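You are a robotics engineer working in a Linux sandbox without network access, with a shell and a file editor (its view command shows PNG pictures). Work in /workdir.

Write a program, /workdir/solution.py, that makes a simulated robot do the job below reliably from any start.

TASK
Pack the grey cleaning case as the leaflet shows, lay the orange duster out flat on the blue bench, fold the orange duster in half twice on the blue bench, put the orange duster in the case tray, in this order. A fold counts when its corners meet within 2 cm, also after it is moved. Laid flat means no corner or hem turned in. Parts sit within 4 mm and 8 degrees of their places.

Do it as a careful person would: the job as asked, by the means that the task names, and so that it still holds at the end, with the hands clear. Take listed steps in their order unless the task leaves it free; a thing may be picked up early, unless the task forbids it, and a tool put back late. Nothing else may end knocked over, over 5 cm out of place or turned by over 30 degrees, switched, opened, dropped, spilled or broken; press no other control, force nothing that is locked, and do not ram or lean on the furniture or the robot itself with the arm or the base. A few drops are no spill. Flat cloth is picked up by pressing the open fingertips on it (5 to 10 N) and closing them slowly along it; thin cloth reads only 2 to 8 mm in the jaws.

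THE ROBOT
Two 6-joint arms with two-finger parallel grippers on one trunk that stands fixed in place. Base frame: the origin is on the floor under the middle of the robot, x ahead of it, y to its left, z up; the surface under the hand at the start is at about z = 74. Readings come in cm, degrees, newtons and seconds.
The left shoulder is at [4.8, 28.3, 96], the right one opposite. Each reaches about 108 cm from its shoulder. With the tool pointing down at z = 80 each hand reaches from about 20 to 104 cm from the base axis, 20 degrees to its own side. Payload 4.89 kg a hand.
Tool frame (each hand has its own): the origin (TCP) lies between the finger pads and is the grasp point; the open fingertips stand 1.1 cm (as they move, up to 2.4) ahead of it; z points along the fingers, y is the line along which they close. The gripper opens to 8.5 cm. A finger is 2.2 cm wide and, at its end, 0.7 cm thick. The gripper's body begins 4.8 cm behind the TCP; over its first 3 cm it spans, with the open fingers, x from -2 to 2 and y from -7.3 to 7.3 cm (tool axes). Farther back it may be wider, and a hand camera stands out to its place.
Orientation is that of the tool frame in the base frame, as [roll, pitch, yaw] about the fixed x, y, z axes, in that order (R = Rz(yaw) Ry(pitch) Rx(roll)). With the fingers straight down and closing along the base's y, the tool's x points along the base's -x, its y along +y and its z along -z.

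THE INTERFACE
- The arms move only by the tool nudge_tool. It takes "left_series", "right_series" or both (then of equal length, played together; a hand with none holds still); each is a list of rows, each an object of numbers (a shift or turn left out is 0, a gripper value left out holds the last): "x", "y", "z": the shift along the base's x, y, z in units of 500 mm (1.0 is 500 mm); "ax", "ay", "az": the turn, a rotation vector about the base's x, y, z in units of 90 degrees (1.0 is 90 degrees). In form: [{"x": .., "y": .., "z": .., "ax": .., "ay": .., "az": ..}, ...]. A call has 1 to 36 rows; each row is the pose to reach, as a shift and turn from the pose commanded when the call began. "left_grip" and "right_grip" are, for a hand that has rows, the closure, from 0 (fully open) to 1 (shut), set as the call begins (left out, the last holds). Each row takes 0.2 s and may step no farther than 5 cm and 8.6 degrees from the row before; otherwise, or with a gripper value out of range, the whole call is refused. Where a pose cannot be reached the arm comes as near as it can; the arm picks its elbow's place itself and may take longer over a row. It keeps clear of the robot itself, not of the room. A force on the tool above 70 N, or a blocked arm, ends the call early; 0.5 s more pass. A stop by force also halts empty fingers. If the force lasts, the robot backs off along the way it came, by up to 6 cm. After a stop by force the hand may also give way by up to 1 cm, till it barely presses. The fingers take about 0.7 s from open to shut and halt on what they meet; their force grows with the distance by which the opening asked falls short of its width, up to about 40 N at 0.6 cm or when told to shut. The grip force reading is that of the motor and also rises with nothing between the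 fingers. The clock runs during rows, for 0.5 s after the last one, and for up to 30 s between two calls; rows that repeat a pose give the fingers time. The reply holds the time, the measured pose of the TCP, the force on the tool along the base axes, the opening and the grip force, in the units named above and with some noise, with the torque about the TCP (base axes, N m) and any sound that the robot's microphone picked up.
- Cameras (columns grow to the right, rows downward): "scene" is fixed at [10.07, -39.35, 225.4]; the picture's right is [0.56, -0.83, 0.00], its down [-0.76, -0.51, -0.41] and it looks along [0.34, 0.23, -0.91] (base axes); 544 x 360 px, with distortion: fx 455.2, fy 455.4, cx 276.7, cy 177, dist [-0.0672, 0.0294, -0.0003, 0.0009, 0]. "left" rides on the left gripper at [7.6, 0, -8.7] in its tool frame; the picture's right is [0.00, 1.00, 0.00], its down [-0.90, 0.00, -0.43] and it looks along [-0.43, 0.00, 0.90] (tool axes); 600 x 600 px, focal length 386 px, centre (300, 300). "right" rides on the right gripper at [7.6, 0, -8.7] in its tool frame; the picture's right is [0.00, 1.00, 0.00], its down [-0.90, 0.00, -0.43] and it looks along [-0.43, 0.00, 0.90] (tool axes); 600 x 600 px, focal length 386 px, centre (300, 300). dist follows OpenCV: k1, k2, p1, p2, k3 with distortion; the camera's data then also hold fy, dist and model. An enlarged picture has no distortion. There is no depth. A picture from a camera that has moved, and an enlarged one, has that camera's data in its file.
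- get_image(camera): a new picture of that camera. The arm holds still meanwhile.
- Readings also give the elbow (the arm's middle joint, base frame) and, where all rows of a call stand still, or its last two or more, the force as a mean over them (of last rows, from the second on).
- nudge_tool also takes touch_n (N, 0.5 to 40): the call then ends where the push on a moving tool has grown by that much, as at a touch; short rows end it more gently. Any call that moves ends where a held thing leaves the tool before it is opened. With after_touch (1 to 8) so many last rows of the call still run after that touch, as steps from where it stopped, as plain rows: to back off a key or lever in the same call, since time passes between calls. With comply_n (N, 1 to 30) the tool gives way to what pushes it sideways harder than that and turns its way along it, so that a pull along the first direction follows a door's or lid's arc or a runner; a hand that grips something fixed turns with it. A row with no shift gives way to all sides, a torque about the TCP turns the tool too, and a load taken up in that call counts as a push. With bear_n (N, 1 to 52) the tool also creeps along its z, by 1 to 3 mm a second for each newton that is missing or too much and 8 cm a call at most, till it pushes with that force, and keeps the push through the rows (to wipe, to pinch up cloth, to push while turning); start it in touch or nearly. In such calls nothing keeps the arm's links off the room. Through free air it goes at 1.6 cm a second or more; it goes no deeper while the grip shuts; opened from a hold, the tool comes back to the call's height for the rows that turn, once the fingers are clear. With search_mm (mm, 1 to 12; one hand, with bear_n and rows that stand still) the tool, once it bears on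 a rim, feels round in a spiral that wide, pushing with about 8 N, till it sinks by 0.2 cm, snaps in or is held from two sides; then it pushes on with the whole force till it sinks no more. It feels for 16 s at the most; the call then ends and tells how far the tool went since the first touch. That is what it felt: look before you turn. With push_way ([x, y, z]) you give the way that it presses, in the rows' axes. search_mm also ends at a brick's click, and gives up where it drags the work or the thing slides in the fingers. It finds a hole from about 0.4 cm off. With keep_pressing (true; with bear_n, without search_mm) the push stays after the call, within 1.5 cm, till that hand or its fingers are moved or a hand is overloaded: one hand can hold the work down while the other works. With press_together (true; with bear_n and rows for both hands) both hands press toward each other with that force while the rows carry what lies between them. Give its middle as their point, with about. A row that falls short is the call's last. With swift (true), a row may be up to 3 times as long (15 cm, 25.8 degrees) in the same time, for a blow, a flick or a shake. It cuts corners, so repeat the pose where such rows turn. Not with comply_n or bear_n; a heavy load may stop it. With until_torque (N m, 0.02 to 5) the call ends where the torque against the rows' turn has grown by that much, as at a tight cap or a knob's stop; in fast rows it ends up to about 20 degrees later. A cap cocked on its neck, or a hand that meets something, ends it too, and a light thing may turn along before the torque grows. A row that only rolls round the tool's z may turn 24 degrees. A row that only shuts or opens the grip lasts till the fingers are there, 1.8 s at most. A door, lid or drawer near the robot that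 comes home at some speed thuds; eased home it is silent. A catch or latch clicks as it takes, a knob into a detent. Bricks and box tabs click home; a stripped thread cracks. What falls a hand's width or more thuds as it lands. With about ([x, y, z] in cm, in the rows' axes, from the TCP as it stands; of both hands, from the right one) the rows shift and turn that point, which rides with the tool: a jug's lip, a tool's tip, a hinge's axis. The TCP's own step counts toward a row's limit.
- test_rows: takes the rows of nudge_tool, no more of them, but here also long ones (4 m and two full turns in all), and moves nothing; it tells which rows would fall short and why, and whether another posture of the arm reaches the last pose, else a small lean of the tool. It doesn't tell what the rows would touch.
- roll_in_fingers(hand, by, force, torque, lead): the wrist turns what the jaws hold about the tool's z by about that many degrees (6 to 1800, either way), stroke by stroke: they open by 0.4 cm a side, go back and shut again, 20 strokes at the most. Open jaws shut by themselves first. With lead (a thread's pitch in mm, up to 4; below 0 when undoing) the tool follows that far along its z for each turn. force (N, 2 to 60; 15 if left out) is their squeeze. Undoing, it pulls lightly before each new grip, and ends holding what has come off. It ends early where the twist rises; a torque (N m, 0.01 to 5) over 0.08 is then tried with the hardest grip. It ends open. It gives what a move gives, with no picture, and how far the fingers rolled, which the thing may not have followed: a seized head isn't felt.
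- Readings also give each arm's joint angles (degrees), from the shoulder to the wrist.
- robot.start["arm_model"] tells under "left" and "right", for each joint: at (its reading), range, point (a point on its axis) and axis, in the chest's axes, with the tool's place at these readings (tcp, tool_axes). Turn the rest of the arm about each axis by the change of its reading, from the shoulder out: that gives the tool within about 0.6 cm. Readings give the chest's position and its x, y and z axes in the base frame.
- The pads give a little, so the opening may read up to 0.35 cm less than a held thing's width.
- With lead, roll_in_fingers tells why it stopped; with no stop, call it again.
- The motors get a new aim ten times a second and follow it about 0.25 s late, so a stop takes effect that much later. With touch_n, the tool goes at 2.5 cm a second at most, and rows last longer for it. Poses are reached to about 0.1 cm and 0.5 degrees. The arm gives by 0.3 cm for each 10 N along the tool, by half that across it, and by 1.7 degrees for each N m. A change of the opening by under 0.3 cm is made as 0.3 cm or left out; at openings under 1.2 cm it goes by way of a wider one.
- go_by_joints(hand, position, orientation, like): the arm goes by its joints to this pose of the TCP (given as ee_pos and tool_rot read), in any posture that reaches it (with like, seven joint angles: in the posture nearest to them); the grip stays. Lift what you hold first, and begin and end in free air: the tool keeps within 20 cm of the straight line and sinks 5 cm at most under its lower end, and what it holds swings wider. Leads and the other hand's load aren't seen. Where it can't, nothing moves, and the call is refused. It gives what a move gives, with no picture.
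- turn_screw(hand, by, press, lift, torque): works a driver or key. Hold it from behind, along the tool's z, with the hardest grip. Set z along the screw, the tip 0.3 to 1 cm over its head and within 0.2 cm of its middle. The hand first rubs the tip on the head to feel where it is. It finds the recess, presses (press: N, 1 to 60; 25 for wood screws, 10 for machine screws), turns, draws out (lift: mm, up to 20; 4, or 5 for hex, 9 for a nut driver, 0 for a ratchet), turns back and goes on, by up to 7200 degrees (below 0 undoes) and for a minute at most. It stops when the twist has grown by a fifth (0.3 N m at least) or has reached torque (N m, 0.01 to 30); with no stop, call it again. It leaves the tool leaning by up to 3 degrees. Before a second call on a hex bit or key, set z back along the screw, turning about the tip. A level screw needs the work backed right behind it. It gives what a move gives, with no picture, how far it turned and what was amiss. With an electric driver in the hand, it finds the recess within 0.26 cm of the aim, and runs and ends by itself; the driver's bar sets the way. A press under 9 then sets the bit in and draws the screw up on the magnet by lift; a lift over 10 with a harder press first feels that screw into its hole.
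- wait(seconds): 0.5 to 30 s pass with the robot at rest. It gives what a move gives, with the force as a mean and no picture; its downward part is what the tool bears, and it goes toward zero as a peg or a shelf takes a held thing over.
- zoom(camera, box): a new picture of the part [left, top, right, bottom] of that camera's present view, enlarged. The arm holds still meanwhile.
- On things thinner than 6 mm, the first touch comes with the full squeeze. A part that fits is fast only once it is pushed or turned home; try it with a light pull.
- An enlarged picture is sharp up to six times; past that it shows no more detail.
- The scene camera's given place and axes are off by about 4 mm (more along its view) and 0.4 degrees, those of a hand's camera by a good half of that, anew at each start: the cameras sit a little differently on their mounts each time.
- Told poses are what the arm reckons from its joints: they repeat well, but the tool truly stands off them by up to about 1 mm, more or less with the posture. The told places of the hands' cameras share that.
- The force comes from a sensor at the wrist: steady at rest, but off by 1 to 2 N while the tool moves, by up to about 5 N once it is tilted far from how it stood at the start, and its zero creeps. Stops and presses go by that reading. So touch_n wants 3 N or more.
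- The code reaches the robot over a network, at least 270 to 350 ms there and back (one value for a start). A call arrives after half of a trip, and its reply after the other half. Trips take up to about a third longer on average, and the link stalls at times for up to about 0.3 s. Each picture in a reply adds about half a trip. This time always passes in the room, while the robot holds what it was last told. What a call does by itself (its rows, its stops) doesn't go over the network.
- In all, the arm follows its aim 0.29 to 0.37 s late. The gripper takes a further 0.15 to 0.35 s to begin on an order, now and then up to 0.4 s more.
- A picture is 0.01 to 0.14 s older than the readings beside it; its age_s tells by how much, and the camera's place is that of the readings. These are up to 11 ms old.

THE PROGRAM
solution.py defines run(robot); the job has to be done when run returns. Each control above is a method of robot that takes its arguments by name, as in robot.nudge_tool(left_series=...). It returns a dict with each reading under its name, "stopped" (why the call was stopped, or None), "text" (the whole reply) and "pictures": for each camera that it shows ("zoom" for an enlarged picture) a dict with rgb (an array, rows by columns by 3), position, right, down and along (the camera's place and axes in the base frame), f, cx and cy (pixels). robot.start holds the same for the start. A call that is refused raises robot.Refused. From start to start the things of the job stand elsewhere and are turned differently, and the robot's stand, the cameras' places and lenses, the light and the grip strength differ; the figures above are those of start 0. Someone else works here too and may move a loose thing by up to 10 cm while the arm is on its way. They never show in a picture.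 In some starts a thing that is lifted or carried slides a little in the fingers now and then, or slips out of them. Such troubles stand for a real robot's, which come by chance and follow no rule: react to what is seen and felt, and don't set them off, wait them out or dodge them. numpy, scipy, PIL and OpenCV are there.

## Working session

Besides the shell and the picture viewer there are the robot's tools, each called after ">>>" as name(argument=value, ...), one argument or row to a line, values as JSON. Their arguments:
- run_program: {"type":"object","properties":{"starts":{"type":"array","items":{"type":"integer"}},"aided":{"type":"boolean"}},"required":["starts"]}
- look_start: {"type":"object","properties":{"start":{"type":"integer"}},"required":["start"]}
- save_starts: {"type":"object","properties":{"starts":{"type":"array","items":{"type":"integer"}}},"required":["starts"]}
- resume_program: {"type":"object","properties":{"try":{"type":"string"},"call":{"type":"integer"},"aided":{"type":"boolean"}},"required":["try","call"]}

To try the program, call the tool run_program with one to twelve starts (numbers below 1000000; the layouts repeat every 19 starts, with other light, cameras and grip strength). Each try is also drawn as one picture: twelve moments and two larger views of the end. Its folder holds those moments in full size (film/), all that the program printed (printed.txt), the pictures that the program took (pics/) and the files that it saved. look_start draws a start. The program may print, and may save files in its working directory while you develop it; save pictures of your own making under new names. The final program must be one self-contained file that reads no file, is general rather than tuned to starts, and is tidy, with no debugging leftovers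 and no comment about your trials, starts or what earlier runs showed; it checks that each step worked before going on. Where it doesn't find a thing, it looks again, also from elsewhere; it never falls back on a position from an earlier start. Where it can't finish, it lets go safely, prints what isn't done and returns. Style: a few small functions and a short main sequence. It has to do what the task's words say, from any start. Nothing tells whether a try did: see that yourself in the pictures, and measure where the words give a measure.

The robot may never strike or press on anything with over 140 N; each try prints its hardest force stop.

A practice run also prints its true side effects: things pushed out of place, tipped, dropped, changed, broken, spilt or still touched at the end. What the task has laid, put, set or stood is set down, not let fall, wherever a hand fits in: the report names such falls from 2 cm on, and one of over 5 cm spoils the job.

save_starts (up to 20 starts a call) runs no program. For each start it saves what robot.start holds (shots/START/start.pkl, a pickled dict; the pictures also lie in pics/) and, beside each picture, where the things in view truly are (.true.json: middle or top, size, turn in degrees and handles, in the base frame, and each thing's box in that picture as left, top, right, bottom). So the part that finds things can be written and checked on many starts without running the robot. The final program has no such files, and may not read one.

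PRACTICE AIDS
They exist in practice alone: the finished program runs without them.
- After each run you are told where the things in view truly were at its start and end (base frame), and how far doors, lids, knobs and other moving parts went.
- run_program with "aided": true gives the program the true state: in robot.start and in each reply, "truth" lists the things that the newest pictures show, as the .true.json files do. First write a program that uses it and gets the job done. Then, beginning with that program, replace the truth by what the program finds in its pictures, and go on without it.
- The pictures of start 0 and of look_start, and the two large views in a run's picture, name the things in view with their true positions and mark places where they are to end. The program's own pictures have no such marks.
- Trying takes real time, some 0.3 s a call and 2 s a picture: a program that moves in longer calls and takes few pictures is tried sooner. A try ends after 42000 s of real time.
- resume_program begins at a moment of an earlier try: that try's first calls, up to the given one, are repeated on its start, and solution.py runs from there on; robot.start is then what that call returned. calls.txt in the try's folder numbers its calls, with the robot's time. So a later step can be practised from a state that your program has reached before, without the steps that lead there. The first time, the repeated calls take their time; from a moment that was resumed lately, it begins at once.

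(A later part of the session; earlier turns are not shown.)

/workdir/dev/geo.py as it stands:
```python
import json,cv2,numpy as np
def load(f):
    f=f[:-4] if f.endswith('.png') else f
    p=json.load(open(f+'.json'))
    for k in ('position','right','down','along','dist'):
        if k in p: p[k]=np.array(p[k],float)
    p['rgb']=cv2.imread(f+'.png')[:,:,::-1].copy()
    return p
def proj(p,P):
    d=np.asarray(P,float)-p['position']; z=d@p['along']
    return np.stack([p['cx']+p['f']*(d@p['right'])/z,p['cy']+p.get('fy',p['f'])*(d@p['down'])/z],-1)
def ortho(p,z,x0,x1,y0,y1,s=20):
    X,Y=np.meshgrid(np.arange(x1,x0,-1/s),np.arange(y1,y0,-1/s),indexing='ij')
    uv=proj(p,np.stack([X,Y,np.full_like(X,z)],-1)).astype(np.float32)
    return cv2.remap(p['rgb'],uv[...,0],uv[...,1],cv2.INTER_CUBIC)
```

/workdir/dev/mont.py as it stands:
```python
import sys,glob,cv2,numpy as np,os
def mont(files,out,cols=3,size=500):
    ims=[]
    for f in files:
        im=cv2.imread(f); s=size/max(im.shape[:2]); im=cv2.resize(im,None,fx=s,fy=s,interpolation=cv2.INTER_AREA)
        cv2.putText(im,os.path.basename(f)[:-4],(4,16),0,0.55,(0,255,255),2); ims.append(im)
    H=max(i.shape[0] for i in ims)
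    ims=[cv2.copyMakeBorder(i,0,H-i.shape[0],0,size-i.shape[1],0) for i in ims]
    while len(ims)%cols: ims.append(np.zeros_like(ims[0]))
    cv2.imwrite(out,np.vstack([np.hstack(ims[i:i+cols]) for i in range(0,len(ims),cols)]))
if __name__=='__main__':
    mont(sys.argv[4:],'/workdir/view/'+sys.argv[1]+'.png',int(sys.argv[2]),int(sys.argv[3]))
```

>>> run_program(
  starts=[11,3],
  aided=true,
)

```text
start 11: the program ran to its end; ended at 90 s after 61 calls; force stops 0; side effects: none; picture: runs/004_start11/film.png
truly, at the start (base frame, cm): contact cleaner can middle [53.3, 28.5, 80.2], turned 115.0 degrees; swab tube middle [57.6, -3.9, 78.4], turned -156.0 degrees; polish jar middle [53.9, 8.9, 76.7], turned 18.0 degrees; dusting brush middle [62.6, 19.9, 74.8], turned -67.0 degrees; spirit bottle middle [69.9, 38.0, 78.1], turned 137.0 degrees; dial oil vial middle [56.1, -8.8, 77.9], turned -98.0 degrees; orange duster middle [75.5, 21.9, 76.3], its own corners [[70.4, 20.7, 74.1], [76.4, 11.8, 74.1], [75.9, 14.3, 79.2], [80.3, 35.0, 74.1]], 22% lying open; blue bench top [79.8, -13.5, 74.0], turned -90.0 degrees; case tray top [59.7, -44.0, 74.4], turned -90.0 degrees; grey cleaning case middle [63.3, -44.0, 75.8], turned -90.0 degrees; leaflet middle [94.7, -38.6, 87.3], turned -78.0 degrees
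truly, at the end (base frame, cm): contact cleaner can middle [53.3, 28.5, 80.2], turned 115.0 degrees; swab tube middle [57.6, -3.9, 78.4], turned -156.0 degrees; polish jar middle [53.9, 8.9, 76.7], turned 18.0 degrees; dusting brush middle [62.6, 19.9, 74.8], turned -67.0 degrees; spirit bottle middle [69.9, 38.0, 78.1], turned 137.0 degrees; dial oil vial middle [56.1, -8.8, 77.9], turned -98.0 degrees; orange duster middle [75.5, 21.9, 76.3], its own corners [[70.4, 20.7, 74.1], [76.4, 11.8, 74.1], [75.9, 14.3, 79.2], [80.3, 35.0, 74.1]], 22% lying open; blue bench top [79.8, -13.5, 74.0], turned -90.0 degrees; case tray top [59.4, -41.7, 74.4], turned -93.0 degrees; grey cleaning case middle [63.0, -41.9, 75.8], turned -93.0 degrees; leaflet middle [94.7, -38.6, 87.3], turned -78.0 degrees
7.97] [-179.7, 0.2, 179.5] F[0.6, -0.8, 0.4] gap 6.04 gf 0.1  
[65.1 real 1.7] right [ 60.36 -38.94  76.35] [-179.8, 0.2, 179.5] F[0.6, -1.0, 1.5] gap 6.04 gf 0.1 stopped in row 1 (right hand): the force on the tool changed by as much as was asked; the commanded pose now lies on the row's line, as far along as the tool got ['stopped in row 1 (right hand)']
[66.3 real 1.0] right [ 60.21 -39.01  77.95] [-179.7, 0.2, 179.5] F[0.4, -0.7, -1.1] gap 6.04 gf 0.0  
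[68.0 real 1.5] right [ 60.22 -39.    77.96] [-179.7, 0.2, 179.5] F[0.4, -1.1, -0.8] gap 4.04 gf 0.0  
[69.2 real 0.8] right [ 60.31 -39.09  78.06] [-179.7, 0.2, 179.5] F[0.9, -0.8, -0.5] gap 4.04 gf 0.0  
[70.9 real 1.5] right [ 60.26 -39.01  76.71] [-179.8, 0.1, 179.5] F[0.1, -0.3, 1.8] gap 4.04 gf 0.2 stopped in row 2 (right hand): the force on the tool changed by as much as was asked; the commanded pose now lies on the row's line, as far along as the tool got ['stopped in row 2 (right hand)']
[72.0 real 1.0] right [ 60.37 -38.97  78.  ] [-179.7, 0.2, 179.5] F[1.5, -0.6, -0.3] gap 4.04 gf 0.0  
[73.6 real 1.3] right [ 60.37 -38.97  78.01] [-179.7, 0.2, 179.5] F[1.6, -0.5, -0.2] gap 2.04 gf 0.0  
[74.7 real 0.9] right [ 60.3  -39.06  77.99] [-179.7, 0.2, 179.5] F[1.3, -0.7, -0.4] gap 2.04 gf 0.0  
[76.4 real 1.3] right [ 60.25 -39.    76.86] [-179.8, 0.1, 179.5] F[1.6, -0.3, 0.5] gap 2.04 gf 0.1 stopped in row 1 (right hand): the force on the tool changed by as much as was asked; the commanded pose now lies on the row's line, as far along as the tool got ['stopped in row 1 (right hand)']
[77.5 real 1.0] right [ 60.25 -39.02  77.98] [-179.7, 0.2, 179.5] F[1.1, -0.4, -0.2] gap 2.04 gf 0.1  
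[79.0 real 1.5] right [ 60.25 -39.01  77.99] [-179.7, 0.2, 179.5] F[0.8, -0.3, 0.0] gap 0.0 gf 21.3  
[80.2 real 0.9] right [ 60.41 -38.98  77.97] [-179.7, 0.2, 179.5] F[0.7, -1.2, -0.2] gap 0.0 gf 20.8  
[81.9 real 1.6] right [ 60.33 -39.04  76.84] [-179.8, 0.1, 179.5] F[-0.7, -0.8, 3.4] gap 0.0 gf 20.8 stopped in row 1 (right hand): the force on the tool changed by as much as was asked; the commanded pose now lies on the row's line, as far along as the tool got ['stopped in row 1 (right hand)']
[83.2 real 1.2] right [ 60.3  -39.    77.93] [-179.7, 0.2, 179.5] F[1.7, 0.0, 0.9] gap 0.0 gf 21.4  
[87.3 real 4.4] right [ 60.31 -30.96  78.07] [-179.7, 0.2, 179.4] F[0.6, -2.0, -0.4] gap 0.0 gf 20.2  
look right real 1.0
[90.0 real 1.8] right [ 60.29 -39.03  89.98] [-179.8, 0.2, 179.5] F[0.8, 0.2, -0.5] gap 0.0 gf 20.8

start 3: the program ran to its end; ended at 92 s after 61 calls; force stops 0; side effects: none; picture: runs/004_start3/film.png
truly, at the start (base frame, cm): contact cleaner can middle [49.1, 33.6, 80.2], turned -89.0 degrees; swab tube middle [44.9, 0.9, 78.4], turned 133.0 degrees; polish jar middle [57.0, 7.4, 76.7], turned 74.0 degrees; dusting brush middle [56.8, 24.8, 74.8], turned -117.0 degrees; spirit bottle middle [50.3, 40.6, 78.1], turned 8.0 degrees; dial oil vial middle [51.6, 16.1, 77.9], turned -91.0 degrees; orange duster middle [69.6, 23.5, 76.1], its own corners [[65.3, 21.3, 74.1], [71.4, 15.5, 74.1], [63.8, 23.5, 74.7], [72.0, 34.8, 74.1]], 23% lying open; blue bench top [74.8, -3.5, 74.0], turned -90.0 degrees; case tray top [54.7, -34.0, 74.4], turned -90.0 degrees; grey cleaning case middle [58.3, -34.0, 75.8], turned -90.0 degrees; leaflet middle [87.1, -39.0, 87.3], turned -87.0 degrees
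truly, at the end (base frame, cm): contact cleaner can middle [49.1, 33.6, 80.2], turned -89.0 degrees; swab tube middle [44.9, 0.9, 78.4], turned 133.0 degrees; polish jar middle [57.0, 7.4, 76.7], turned 74.0 degrees; dusting brush middle [56.8, 24.8, 74.8], turned -117.0 degrees; spirit bottle middle [50.3, 40.6, 78.1], turned 8.0 degrees; dial oil vial middle [51.6, 16.1, 77.9], turned -91.0 degrees; orange duster middle [69.6, 23.5, 76.1], its own corners [[65.3, 21.3, 74.1], [71.4, 15.5, 74.1], [63.8, 23.5, 74.7], [72.0, 34.8, 74.1]], 23% lying open; blue bench top [74.8, -3.5, 74.0], turned -90.0 degrees; case tray top [54.4, -31.8, 74.4], turned -92.0 degrees; grey cleaning case middle [58.0, -31.9, 75.8], turned -92.0 degrees; leaflet middle [87.1, -39.0, 87.3], turned -87.0 degrees
real 0.9] right [ 55.33 -28.96  77.99] [180.0, 0.1, 179.9] F[0.0, -0.2, 0.1] gap 6.03 gf 0.0  
[65.8 real 2.0] right [ 55.35 -28.96  76.22] [180.0, 0.0, 179.9] F[0.1, 0.1, 1.3] gap 6.03 gf 0.5 stopped in row 1 (right hand): the force on the tool changed by as much as was asked; the commanded pose now lies on the row's line, as far along as the tool got ['stopped in row 1 (right hand)']
[67.1 real 1.4] right [ 55.29 -29.04  77.95] [179.9, 0.1, 179.9] F[-0.3, 0.0, 0.0] gap 6.03 gf 0.0  
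[68.7 real 1.2] right [ 55.29 -29.03  77.95] [179.9, 0.1, 179.9] F[0.1, 0.3, 0.1] gap 4.05 gf 0.1  
[70.0 real 0.9] right [ 55.28 -29.05  78.04] [179.9, 0.1, 179.9] F[0.4, 0.1, 0.1] gap 4.05 gf 0.2  
[71.9 real 1.6] right [ 55.25 -28.98  76.58] [180.0, 0.1, 179.9] F[0.0, 0.5, 1.4] gap 4.05 gf 0.0 stopped in row 2 (right hand): the force on the tool changed by as much as was asked; the commanded pose now lies on the row's line, as far along as the tool got ['stopped in row 2 (right hand)']
[73.0 real 1.4] right [ 55.36 -28.97  77.97] [179.9, 0.1, 179.9] F[0.3, 0.1, 0.3] gap 4.05 gf 0.0  
[74.7 real 1.3] right [ 55.36 -28.97  78.01] [179.9, 0.1, 179.9] F[0.4, 0.1, 0.3] gap 2.04 gf 0.1  
[75.9 real 0.9] right [ 55.28 -29.06  78.01] [179.9, 0.1, 179.9] F[0.4, -0.1, 0.2] gap 2.04 gf 0.1  
[77.7 real 1.5] right [ 55.28 -28.99  76.75] [180.0, 0.0, 179.9] F[0.0, 0.0, 0.5] gap 2.04 gf 0.1 stopped in row 2 (right hand): the force on the tool changed by as much as was asked; the commanded pose now lies on the row's line, as far along as the tool got ['stopped in row 2 (right hand)']
[78.9 real 1.4] right [ 55.23 -29.02  78.01] [179.9, 0.1, 179.9] F[0.2, 0.3, 0.2] gap 2.04 gf 0.0  
[80.5 real 1.2] right [ 55.24 -29.02  78.03] [179.9, 0.1, 179.9] F[0.2, 0.0, -0.1] gap 0.0 gf 22.9  
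[81.7 real 0.9] right [ 55.37 -29.    77.94] [179.9, 0.1, 179.9] F[-0.3, 0.1, 0.1] gap 0.0 gf 22.9  
[83.6 real 1.7] right [ 55.38 -29.01  76.76] [180.0, 0.1, 179.9] F[0.0, -0.1, 0.4] gap 0.0 gf 23.2 stopped in row 1 (right hand): the force on the tool changed by as much as was asked; the commanded pose now lies on the row's line, as far along as the tool got ['stopped in row 1 (right hand)']
[84.8 real 1.5] right [ 55.25 -29.01  77.93] [179.9, 0.1, 179.9] F[0.1, -0.3, 0.3] gap 0.0 gf 22.4  
[89.0 real 4.0] right [ 55.32 -21.03  78.05] [180.0, 0.1, 179.9] F[0.0, -1.2, 0.1] gap 0.0 gf 22.7  
look right real 1.3
[91.8 real 2.2] right [ 55.26 -28.95  89.98] [179.9, 0.1, 179.9] F[-0.2, 0.3, -0.1] gap 0.0 gf 22.3
```

```bash
cd /workdir/runs; ls -la --time-style=full-iso . 004*/ 005*/; cat 004*/printed.txt | cut -c1-260
```

```text
.:
total 24
drwxr-xr-x 6 agent agent 4096 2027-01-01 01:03:25.741231862 +0000 .
drwxr-xr-x 8 agent agent 4096 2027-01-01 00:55:03.485210677 +0000 ..
drwxr-xr-x 4 agent agent 4096 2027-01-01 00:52:16.877203650 +0000 002_start7
drwxr-xr-x 4 agent agent 4096 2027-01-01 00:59:50.961222802 +0000 003_start3
drwxr-xr-x 4 agent agent 4096 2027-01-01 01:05:07.257236143 +0000 004_start11
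drwxr-xr-x 4 agent agent 4096 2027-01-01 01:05:08.029236176 +0000 004_start3

004_start11/:
total 1100
drwxr-xr-x 4 agent agent    4096 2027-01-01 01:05:07.257236143 +0000 .
drwxr-xr-x 6 agent agent    4096 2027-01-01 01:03:25.741231862 +0000 ..
-rw-r--r-- 1 agent agent    1175 1970-01-01 00:00:00.000000000 +0000 calls.txt
drwxr-xr-x 2 agent agent    4096 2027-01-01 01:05:07.249236143 +0000 film
-rw-r--r-- 1 agent agent 1085498 1970-01-01 00:00:00.000000000 +0000 film.png
drwxr-xr-x 2 agent agent    4096 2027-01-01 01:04:50.085818746 +0000 pics
-rw-r--r-- 1 agent agent    5101 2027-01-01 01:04:51.881235495 +0000 printed.txt
-rw-r--r-- 1 agent agent    4680 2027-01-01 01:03:25.723425195 +0000 solution.py

004_start3/:
total 1208
drwxr-xr-x 4 agent agent    4096 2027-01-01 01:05:08.029236176 +0000 .
drwxr-xr-x 6 agent agent    4096 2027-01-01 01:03:25.741231862 +0000 ..
-rw-r--r-- 1 agent agent    1175 1970-01-01 00:00:00.000000000 +0000 calls.txt
drwxr-xr-x 2 agent agent    4096 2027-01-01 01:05:08.017236175 +0000 film
-rw-r--r-- 1 agent agent 1199198 1970-01-01 00:00:00.000000000 +0000 film.png
drwxr-xr-x 2 agent agent    4096 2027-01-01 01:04:51.517235479 +0000 pics
-rw-r--r-- 1 agent agent    5072 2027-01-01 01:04:53.737235573 +0000 printed.txt
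-rw-r--r-- 1 agent agent    4680 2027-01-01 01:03:25.744034740 +0000 solution.py
look scene real 0.8
look scene real 0.8
look scene real 0.8
look scene real 0.8
look scene real 0.7
look scene real 0.8
[5.5 real 1.8] left [ 54.97  25.   111.97] [179.9, 0.1, 180.0] F[0.0, 0.6, 0.0] gap 8.52 gf 0.1 right [ 63.29 -44.01 112.  ] [-180.0, 0.1, 180.0] F[1.3, 0.3, 0.6] gap 8.52 gf 0.1  
look left real 1.1
look right real 0.8
[8.9 real 1.9] right [ 73.67 -43.97  99.97] [-180.0, -0.2, -180.0] F[1.0, -1.0, 0.6] gap 8.52 gf 0.0  
look right real 0.8
[13.6 real 3.2] right [ 73.57 -44.04 100.03] [-179.9, 0.1, -90.0] F[1.0, -0.4, 0.1] gap 8.52 gf 0.0  
look right real 1.0
[16.2 real 1.6] right [ 73.6  -43.99  90.05] [-179.9, 0.1, -90.0] F[0.4, 0.0, 0.2] gap 8.52 gf 0.0  
look right real 0.8
[20.9 real 3.1] right [ 73.61 -43.99  89.96] [179.9, -0.1, -180.0] F[0.9, 0.0, 0.3] gap 8.52 gf 0.1  
look right real 1.1
[25.5 real 2.8] right [ 73.57 -44.    90.03] [179.9, -0.2, 90.2] F[1.2, -0.4, 0.1] gap 8.52 gf 0.0  
look right real 0.9
[28.8 real 2.3] left [60.97 28.49 90.99] [179.9, 0.0, 180.0] F[0.4, 0.1, 1.0] gap 8.52 gf 0.0  
look left real 0.9
look left real 0.9
[33.2 real 2.4] left [65.18 -3.92 91.03] [-179.7, 0.0, 180.0] F[0.6, 0.7, 0.2] gap 8.52 gf 0.0  
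look left real 1.0
look left real 0.8
[36.7 real 1.7] left [61.48  8.92 91.  ] [179.8, 0.0, 180.0] F[0.0, -0.1, 0.1] gap 8.52 gf 0.1  
look left real 0.9
look left real 0.8
[40.0 real 1.8] left [70.19 19.94 90.99] [179.8, 0.0, 180.0] F[0.0, 0.0, 0.2] gap 8.52 gf 0.1  
look left real 1.1
look left real 0.9
[43.6 real 1.8] left [77.53 38.   90.97] [-179.6, 0.2, 180.0] F[-0.1, -0.3, 0.4] gap 8.52 gf 0.1  
look left real 0.8
look left real 0.8
[48.8 real 3.1] left [63.71 -8.84 91.09] [179.8, -0.1, 180.0] F[-0.3, 0.3, 0.4] gap 8.52 gf 0.0  
look left real 1.1
look left real 1.0
[53.7 real 3.0] right [ 60.23 -38.99  89.97] [-179.7, 0.2, 179.5] F[0.9, 0.1, 0.1] gap 8.52 gf 0.0  
[54.8 real 0.8] right [ 60.26 -38.99  89.97] [-179.7, 0.2, 179.5] F[1.3, 0.3, 0.1] gap 8.52 gf 0.1  
[56.7 real 1.7] right [ 60.33 -38.99  78.  ] [-179.7, 0.2, 179.5] F[1.2, 0.1, 1.6] gap 8.52 gf 0.1  
[59.0 real 1.9] right [ 60.3  -38.95  75.56] [-179.9, 0.1, 179.5] F[1.0, 0.1, 0.4] gap 8.52 gf 1.0 stopped in row 2 (right hand): the force on the tool changed by as much as was asked; the commanded pose now lies on the row's line, as far along as the tool got
[60.2 real 1.3] right [ 60.31 -39.07  77.97] [-179.7, 0.2, 179.5] F[1.1, -1.3, 0.6] gap 8.52 gf 0.0  
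[62.0 real 1.5] right [ 60.32 -39.08  77.97] [-179.7, 0.2, 179.5] F[0.7, -0.9, 0.4] gap 6.04 gf 0.1  
[63.2 real 0.9] right [ 60.3  -38.94  77.97] [-179.7, 0.2, 179.5] F[0.6, -0.8, 0.4] gap 6.04 gf 0.1  
[65.1 real 1.7] right [ 60.36 -38.94  76.35] [-179.8, 0.2, 179.5] F[0.6, -1.0, 1.5] gap 6.04 gf 0.1 stopped in row 1 (right hand): the force on the tool changed by as much as was asked; the commanded pose now lies on the row's line, as far along as the tool go
[66.3 real 1.0] right [ 60.21 -39.01  77.95] [-179.7, 0.2, 179.5] F[0.4, -0.7, -1.1] gap 6.04 gf 0.0  
[68.0 real 1.5] right [ 60.22 -39.    77.96] [-179.7, 0.2, 179.5] F[0.4, -1.1, -0.8] gap 4.04 gf 0.0  
[69.2 real 0.8] right [ 60.31 -39.09  78.06] [-179.7, 0.2, 179.5] F[0.9, -0.8, -0.5] gap 4.04 gf 0.0  
[70.9 real 1.5] right [ 60.26 -39.01  76.71] [-179.8, 0.1, 179.5] F[0.1, -0.3, 1.8] gap 4.04 gf 0.2 stopped in row 2 (right hand): the force on the tool changed by as much as was asked; the commanded pose now lies on the row's line, as far along as the tool go
[72.0 real 1.0] right [ 60.37 -38.97  78.  ] [-179.7, 0.2, 179.5] F[1.5, -0.6, -0.3] gap 4.04 gf 0.0  
[73.6 real 1.3] right [ 60.37 -38.97  78.01] [-179.7, 0.2, 179.5] F[1.6, -0.5, -0.2] gap 2.04 gf 0.0  
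[74.7 real 0.9] right [ 60.3  -39.06  77.99] [-179.7, 0.2, 179.5] F[1.3, -0.7, -0.4] gap 2.04 gf 0.0  
[76.4 real 1.3] right [ 60.25 -39.    76.86] [-179.8, 0.1, 179.5] F[1.6, -0.3, 0.5] gap 2.04 gf 0.1 stopped in row 1 (right hand): the force on the tool changed by as much as was asked; the commanded pose now lies on the row's line, as far along as the tool go
[77.5 real 1.0] right [ 60.25 -39.02  77.98] [-179.7, 0.2, 179.5] F[1.1, -0.4, -0.2] gap 2.04 gf 0.1  
[79.0 real 1.5] right [ 60.25 -39.01  77.99] [-179.7, 0.2, 179.5] F[0.8, -0.3, 0.0] gap 0.0 gf 21.3  
[80.2 real 0.9] right [ 60.41 -38.98  77.97] [-179.7, 0.2, 179.5] F[0.7, -1.2, -0.2] gap 0.0 gf 20.8  
[81.9 real 1.6] right [ 60.33 -39.04  76.84] [-179.8, 0.1, 179.5] F[-0.7, -0.8, 3.4] gap 0.0 gf 20.8 stopped in row 1 (right hand): the force on the tool changed by as much as was asked; the commanded pose now lies on the row's line, as far along as the tool g
[83.2 real 1.2] right [ 60.3  -39.    77.93] [-179.7, 0.2, 179.5] F[1.7, 0.0, 0.9] gap 0.0 gf 21.4  
[87.3 real 4.4] right [ 60.31 -30.96  78.07] [-179.7, 0.2, 179.4] F[0.6, -2.0, -0.4] gap 0.0 gf 20.2  
look right real 1.0
[90.0 real 1.8] right [ 60.29 -39.03  89.98] [-179.8, 0.2, 179.5] F[0.8, 0.2, -0.5] gap 0.0 gf 20.8  
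look scene real 0.8
look scene real 0.8
look scene real 0.8
look scene real 0.8
look scene real 0.7
look scene real 0.8
[5.6 real 1.8] left [ 55.    25.01 111.98] [180.0, 0.0, -180.0] F[0.0, 0.6, 0.2] gap 8.52 gf 0.1 right [ 58.26 -34.   112.04] [-180.0, 0.0, 180.0] F[0.3, 0.0, 0.1] gap 8.52 gf 0.1  
look left real 1.1
look right real 0.9
[9.1 real 2.0] right [ 68.63 -34.01  99.93] [-180.0, -0.1, 180.0] F[-0.2, 0.2, 0.0] gap 8.52 gf 0.1  
look right real 0.8
[13.8 real 3.3] right [ 68.63 -34.   100.01] [179.8, 0.0, -90.1] F[-0.1, -0.1, 0.3] gap 8.52 gf 0.0  
look right real 1.0
[16.5 real 1.6] right [ 68.56 -34.02  90.01] [-179.6, 0.1, -90.2] F[0.4, 0.4, 0.4] gap 8.52 gf 0.0  
look right real 0.8
[21.3 real 3.0] right [ 68.62 -33.95  90.01] [179.9, 0.1, -179.7] F[-0.3, 0.0, -0.1] gap 8.52 gf 0.1  
look right real 0.9
[26.1 real 2.7] right [ 68.58 -33.99  90.  ] [180.0, -0.1, 90.0] F[-0.2, 0.0, 0.1] gap 8.52 gf 0.1  
look right real 0.8
[29.4 real 2.2] left [56.69 33.6  91.04] [180.0, 0.0, -180.0] F[0.2, 0.7, 0.4] gap 8.52 gf 0.0  
look left real 0.9
look left real 0.9
[33.9 real 2.3] left [52.5   0.85 90.97] [180.0, 0.0, -180.0] F[-0.1, 1.0, 0.1] gap 8.52 gf 0.1  
look left real 1.1
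look left real 0.9
[37.4 real 1.8] left [64.67  7.41 91.  ] [180.0, 0.0, -180.0] F[-0.5, 0.4, 0.2] gap 8.52 gf 0.0  
look left real 0.9
look left real 0.9
[41.1 real 2.0] left [64.33 24.8  91.03] [180.0, 0.0, -180.0] F[-0.4, 0.1, 1.1] gap 8.52 gf 0.1  
look left real 1.1
look left real 1.0
[44.8 real 1.9] left [57.88 40.61 91.03] [180.0, 0.0, -180.0] F[0.3, 0.3, 0.3] gap 8.52 gf 0.1  
look left real 0.9
look left real 0.9
[49.0 real 2.3] left [59.23 16.06 90.95] [180.0, 0.0, -180.0] F[0.4, 1.3, 0.5] gap 8.52 gf 0.1  
look left real 1.1
look left real 0.9
[54.1 real 2.9] right [ 55.31 -28.95  90.02] [-180.0, 0.3, 180.0] F[0.0, -0.2, 0.1] gap 8.52 gf 0.1  
[55.3 real 1.1] right [ 55.32 -28.96  90.01] [-180.0, 0.3, 179.9] F[0.3, -0.2, 0.0] gap 8.52 gf 0.1  
[57.5 real 1.7] right [ 55.33 -28.99  77.97] [180.0, 0.1, 179.9] F[-0.2, 0.1, 0.3] gap 8.52 gf 0.0  
[59.8 real 1.9] right [ 55.3  -29.04  75.42] [180.0, 0.1, 179.8] F[-0.1, -0.1, 0.5] gap 8.52 gf 0.3 stopped in row 1 (right hand): the force on the tool changed by as much as was asked; the commanded pose now lies on the row's line, as far along as the tool go
[61.0 real 1.4] right [ 55.25 -29.03  77.98] [179.9, 0.1, 179.9] F[-0.4, 0.0, 0.0] gap 8.52 gf 0.1  
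[62.6 real 1.1] right [ 55.26 -29.03  77.98] [179.9, 0.1, 179.9] F[0.1, -0.2, 0.0] gap 6.03 gf 0.0  
[63.8 real 0.9] right [ 55.33 -28.96  77.99] [180.0, 0.1, 179.9] F[0.0, -0.2, 0.1] gap 6.03 gf 0.0  
[65.8 real 2.0] right [ 55.35 -28.96  76.22] [180.0, 0.0, 179.9] F[0.1, 0.1, 1.3] gap 6.03 gf 0.5 stopped in row 1 (right hand): the force on the tool changed by as much as was asked; the commanded pose now lies on the row's line, as far along as the tool got 
[67.1 real 1.4] right [ 55.29 -29.04  77.95] [179.9, 0.1, 179.9] F[-0.3, 0.0, 0.0] gap 6.03 gf 0.0  
[68.7 real 1.2] right [ 55.29 -29.03  77.95] [179.9, 0.1, 179.9] F[0.1, 0.3, 0.1] gap 4.05 gf 0.1  
[70.0 real 0.9] right [ 55.28 -29.05  78.04] [179.9, 0.1, 179.9] F[0.4, 0.1, 0.1] gap 4.05 gf 0.2  
[71.9 real 1.6] right [ 55.25 -28.98  76.58] [180.0, 0.1, 179.9] F[0.0, 0.5, 1.4] gap 4.05 gf 0.0 stopped in row 2 (right hand): the force on the tool changed by as much as was asked; the commanded pose now lies on the row's line, as far along as the tool got 
[73.0 real 1.4] right [ 55.36 -28.97  77.97] [179.9, 0.1, 179.9] F[0.3, 0.1, 0.3] gap 4.05 gf 0.0  
[74.7 real 1.3] right [ 55.36 -28.97  78.01] [179.9, 0.1, 179.9] F[0.4, 0.1, 0.3] gap 2.04 gf 0.1  
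[75.9 real 0.9] right [ 55.28 -29.06  78.01] [179.9, 0.1, 179.9] F[0.4, -0.1, 0.2] gap 2.04 gf 0.1  
[77.7 real 1.5] right [ 55.28 -28.99  76.75] [180.0, 0.0, 179.9] F[0.0, 0.0, 0.5] gap 2.04 gf 0.1 stopped in row 2 (right hand): the force on the tool changed by as much as was asked; the commanded pose now lies on the row's line, as far along as the tool got 
[78.9 real 1.4] right [ 55.23 -29.02  78.01] [179.9, 0.1, 179.9] F[0.2, 0.3, 0.2] gap 2.04 gf 0.0  
[80.5 real 1.2] right [ 55.24 -29.02  78.03] [179.9, 0.1, 179.9] F[0.2, 0.0, -0.1] gap 0.0 gf 22.9  
[81.7 real 0.9] right [ 55.37 -29.    77.94] [179.9, 0.1, 179.9] F[-0.3, 0.1, 0.1] gap 0.0 gf 22.9  
[83.6 real 1.7] right [ 55.38 -29.01  76.76] [180.0, 0.1, 179.9] F[0.0, -0.1, 0.4] gap 0.0 gf 23.2 stopped in row 1 (right hand): the force on the tool changed by as much as was asked; the commanded pose now lies on the row's line, as far along as the tool got
[84.8 real 1.5] right [ 55.25 -29.01  77.93] [179.9, 0.1, 179.9] F[0.1, -0.3, 0.3] gap 0.0 gf 22.4  
[89.0 real 4.0] right [ 55.32 -21.03  78.05] [180.0, 0.1, 179.9] F[0.0, -1.2, 0.1] gap 0.0 gf 22.7  
look right real 1.3
[91.8 real 2.2] right [ 55.26 -28.95  89.98] [179.9, 0.1, 179.9] F[-0.2, 0.3, -0.1] gap 0.0 gf 22.3  ls: cannot access '005*/': No such file or directory
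```

```bash
cd /workdir; python3 dev/mont.py a 6 320 $(ls runs/004_start11/pics/*zoom.png) $(ls runs/004_start3/pics/*zoom.png); python3 dev/mont.py b 4 450 $(ls runs/004_start11/pics/*right.png | tail -7) $(ls runs/004_start11/pics/*left.png | head -2 | tail -1); ls runs/004_start11/pics/*.png
```

```text
runs/004_start11/pics/000_left.png
runs/004_start11/pics/000_right.png
runs/004_start11/pics/000_scene.png
runs/004_start11/pics/001_zoom.png
runs/004_start11/pics/002_zoom.png
runs/004_start11/pics/003_zoom.png
runs/004_start11/pics/004_zoom.png
runs/004_start11/pics/005_zoom.png
runs/004_start11/pics/006_zoom.png
runs/004_start11/pics/009_left.png
runs/004_start11/pics/010_right.png
runs/004_start11/pics/012_right.png
runs/004_start11/pics/015_right.png
runs/004_start11/pics/017_right.png
runs/004_start11/pics/020_right.png
runs/004_start11/pics/022_right.png
runs/004_start11/pics/025_left.png
runs/004_start11/pics/026_zoom.png
runs/004_start11/pics/029_left.png
runs/004_start11/pics/030_zoom.png
runs/004_start11/pics/032_left.png
runs/004_start11/pics/033_zoom.png
runs/004_start11/pics/036_left.png
runs/004_start11/pics/037_zoom.png
runs/004_start11/pics/039_left.png
runs/004_start11/pics/040_zoom.png
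runs/004_start11/pics/043_left.png
runs/004_start11/pics/044_zoom.png
runs/004_start11/pics/073_right.png
```

View /workdir/view/a.png

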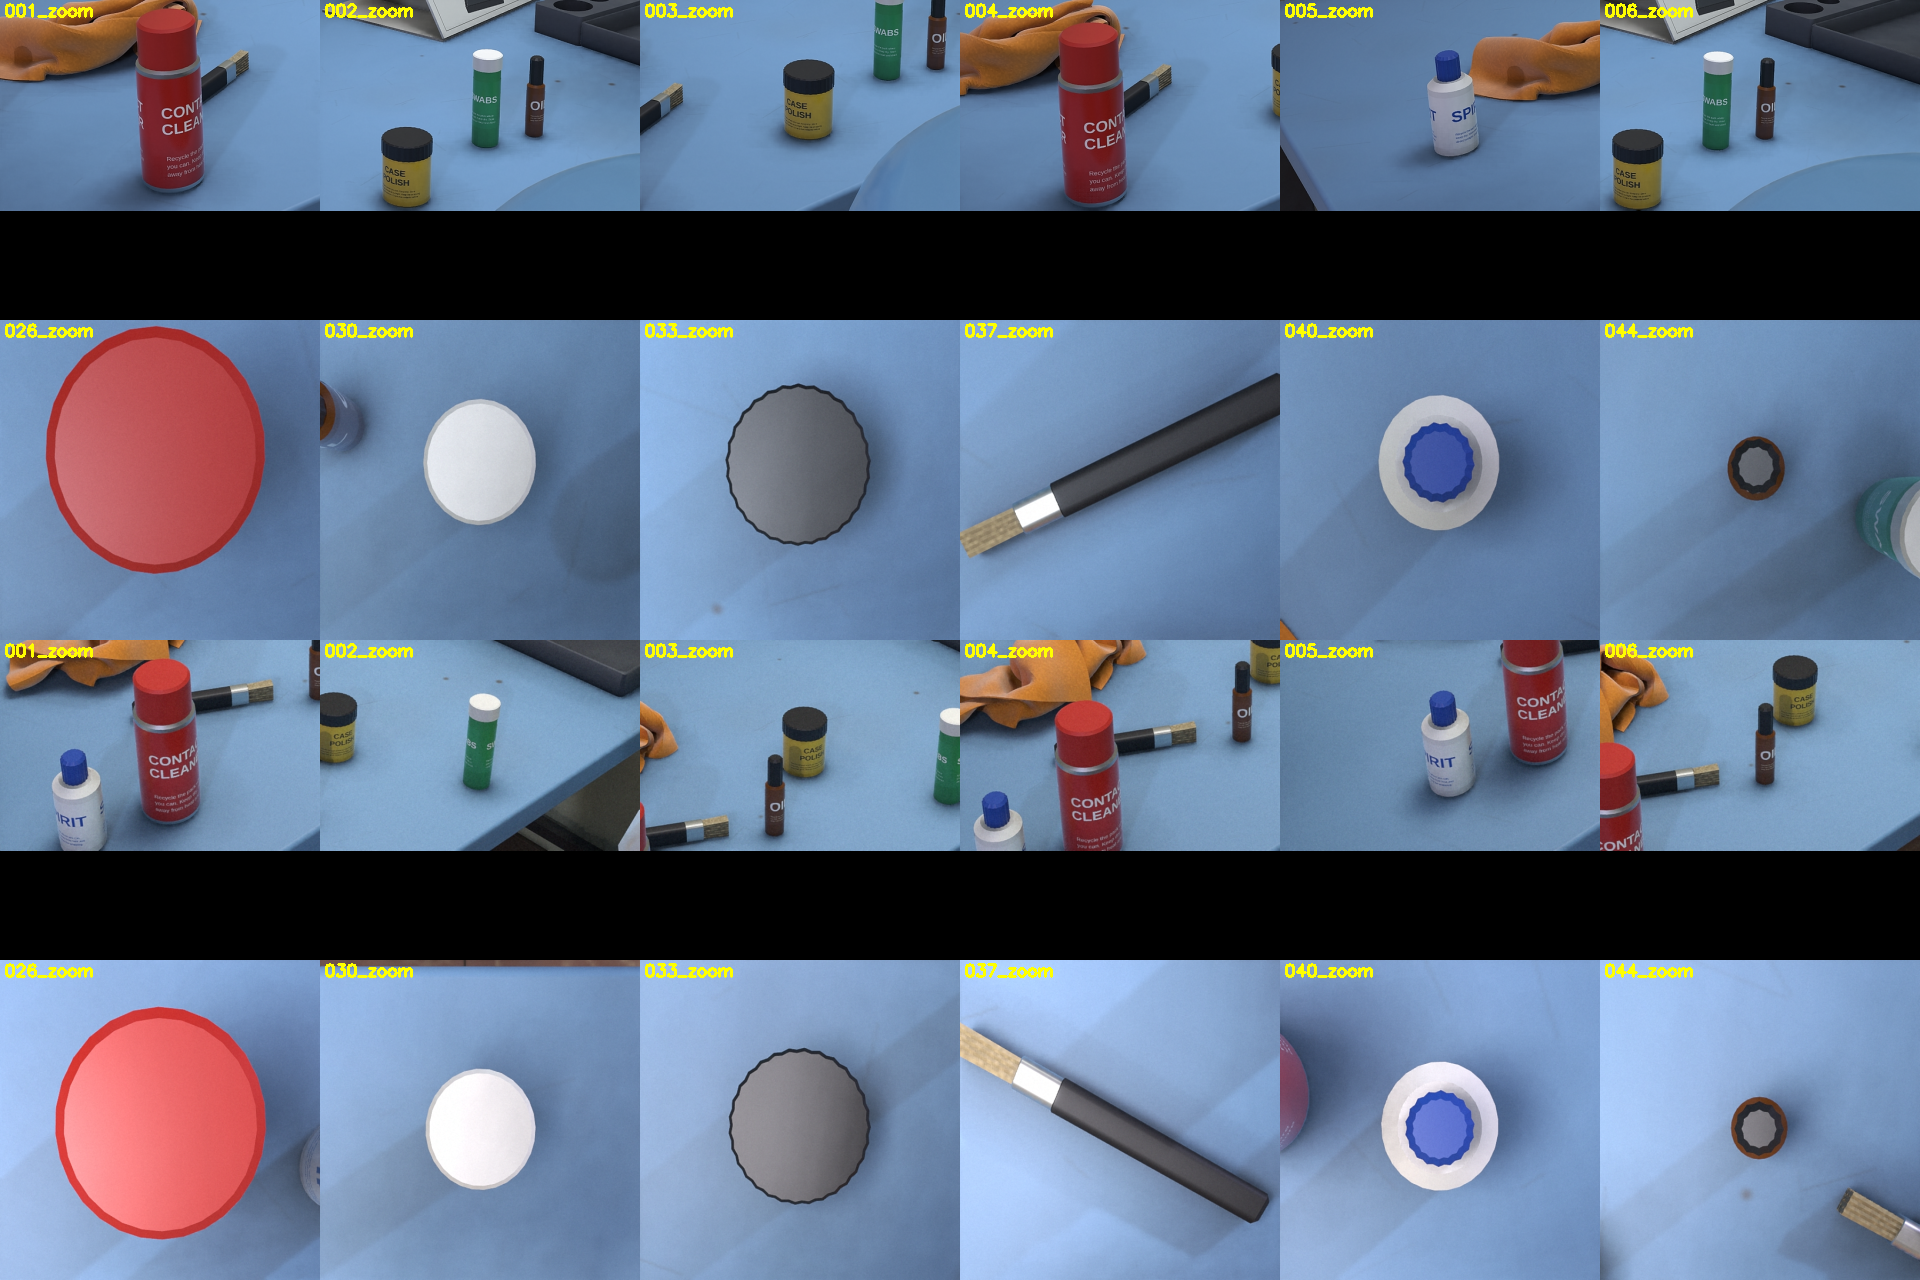

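View /workdir/view/b.png

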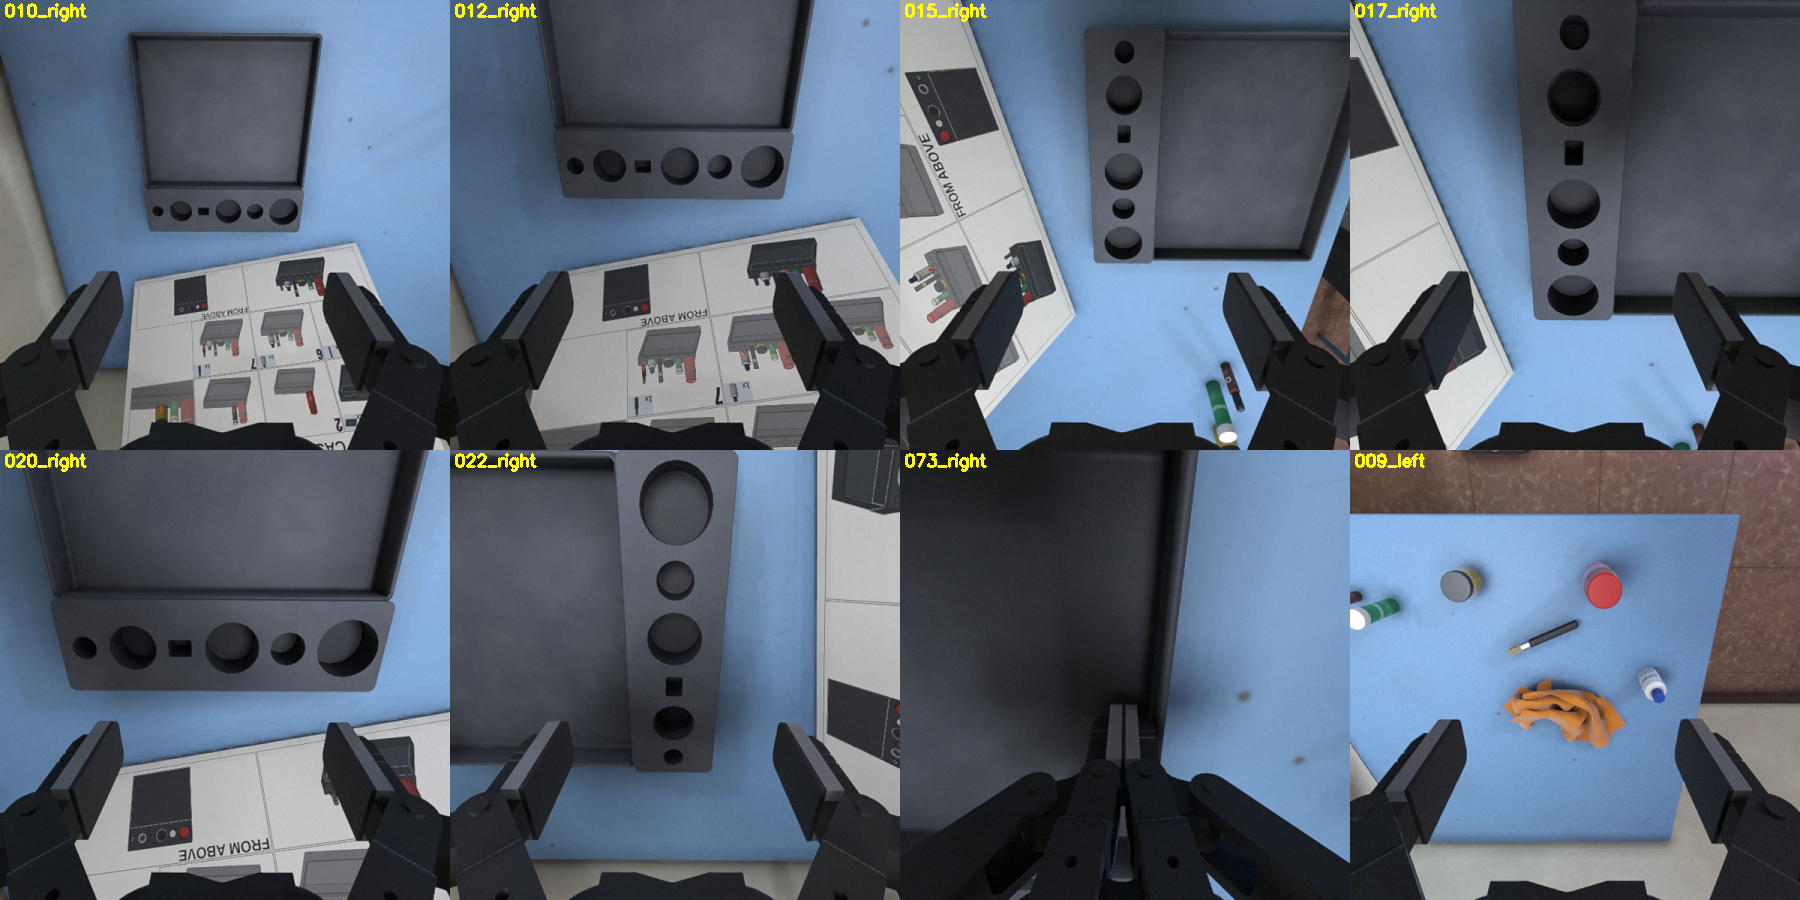

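```bash
cd /workdir/dev; cat > /tmp/prof.py <<'EOF'
import sys; sys.path.insert(0,'/workdir/dev')
from geo import *
C={'001':(53.3,28.5),'002':(57.6,-3.9),'003':(53.9,8.9),'005':(69.9,38.0),'006':(56.1,-8.8)}
ims=[]
for k,c in C.items():
    p=load(f'../runs/004_start11/pics/{k}_zoom')
    a=np.r_[c,0]-p['position']; a[2]=0; a/=np.linalg.norm(a); s=np.array([a[1],-a[0],0])
    Z,U=np.meshgrid(np.arange(15,-2,-.02),np.arange(-3.4,3.4,.02),indexing='ij')
    P=np.r_[c,74]+U[...,None]*s+Z[...,None]*np.array([0,0,1])
    uv=proj(p,P).astype(np.float32)
    o=cv2.remap(p['rgb'],uv[...,0],uv[...,1],cv2.INTER_CUBIC)
    o=np.clip(o*1.5,0,255).astype(np.uint8)
    for z in range(0,15): cv2.line(o,(0,(15-z)*50),(340,(15-z)*50),(255,255,0),1); cv2.putText(o,str(z),(2,(15-z)*50-2),0,0.4,(255,255,0))
    for u in range(-3,4): cv2.line(o,(170+u*50,0),(170+u*50,850),(255,255,0),1)
    ims.append(o)
cv2.imwrite('../view/a.png',np.hstack(ims)[:,:,::-1])
p=load('../runs/004_start3/pics/036_left') if 0 else load('../runs/004_start11/pics/036_left')
th=np.radians(-67); a=np.array([np.cos(th),np.sin(th),0]); s=np.array([a[1],-a[0],0])
V,U=np.meshgrid(np.arange(-2,2,.01),np.arange(-7.5,7.5,.01),indexing='ij')
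uv=proj(p,np.array([62.6,19.9,74.7])+U[...,None]*a+V[...,None]*s).astype(np.float32)
o=cv2.remap(p['rgb'],uv[...,0],uv[...,1],cv2.INTER_CUBIC)
for u in range(-7,8): cv2.line(o,(750+u*100,0),(750+u*100,400),(255,255,0),1); cv2.putText(o,str(u),(752+u*100,12),0,0.4,(255,255,0))
for u in range(-1,2): cv2.line(o,(0,200+u*100),(1500,200+u*100),(255,255,0),1)
cv2.imwrite('../view/b.png',o[:,:,::-1])
EOF
python3 /tmp/prof.py
```

```text
(no output)
```

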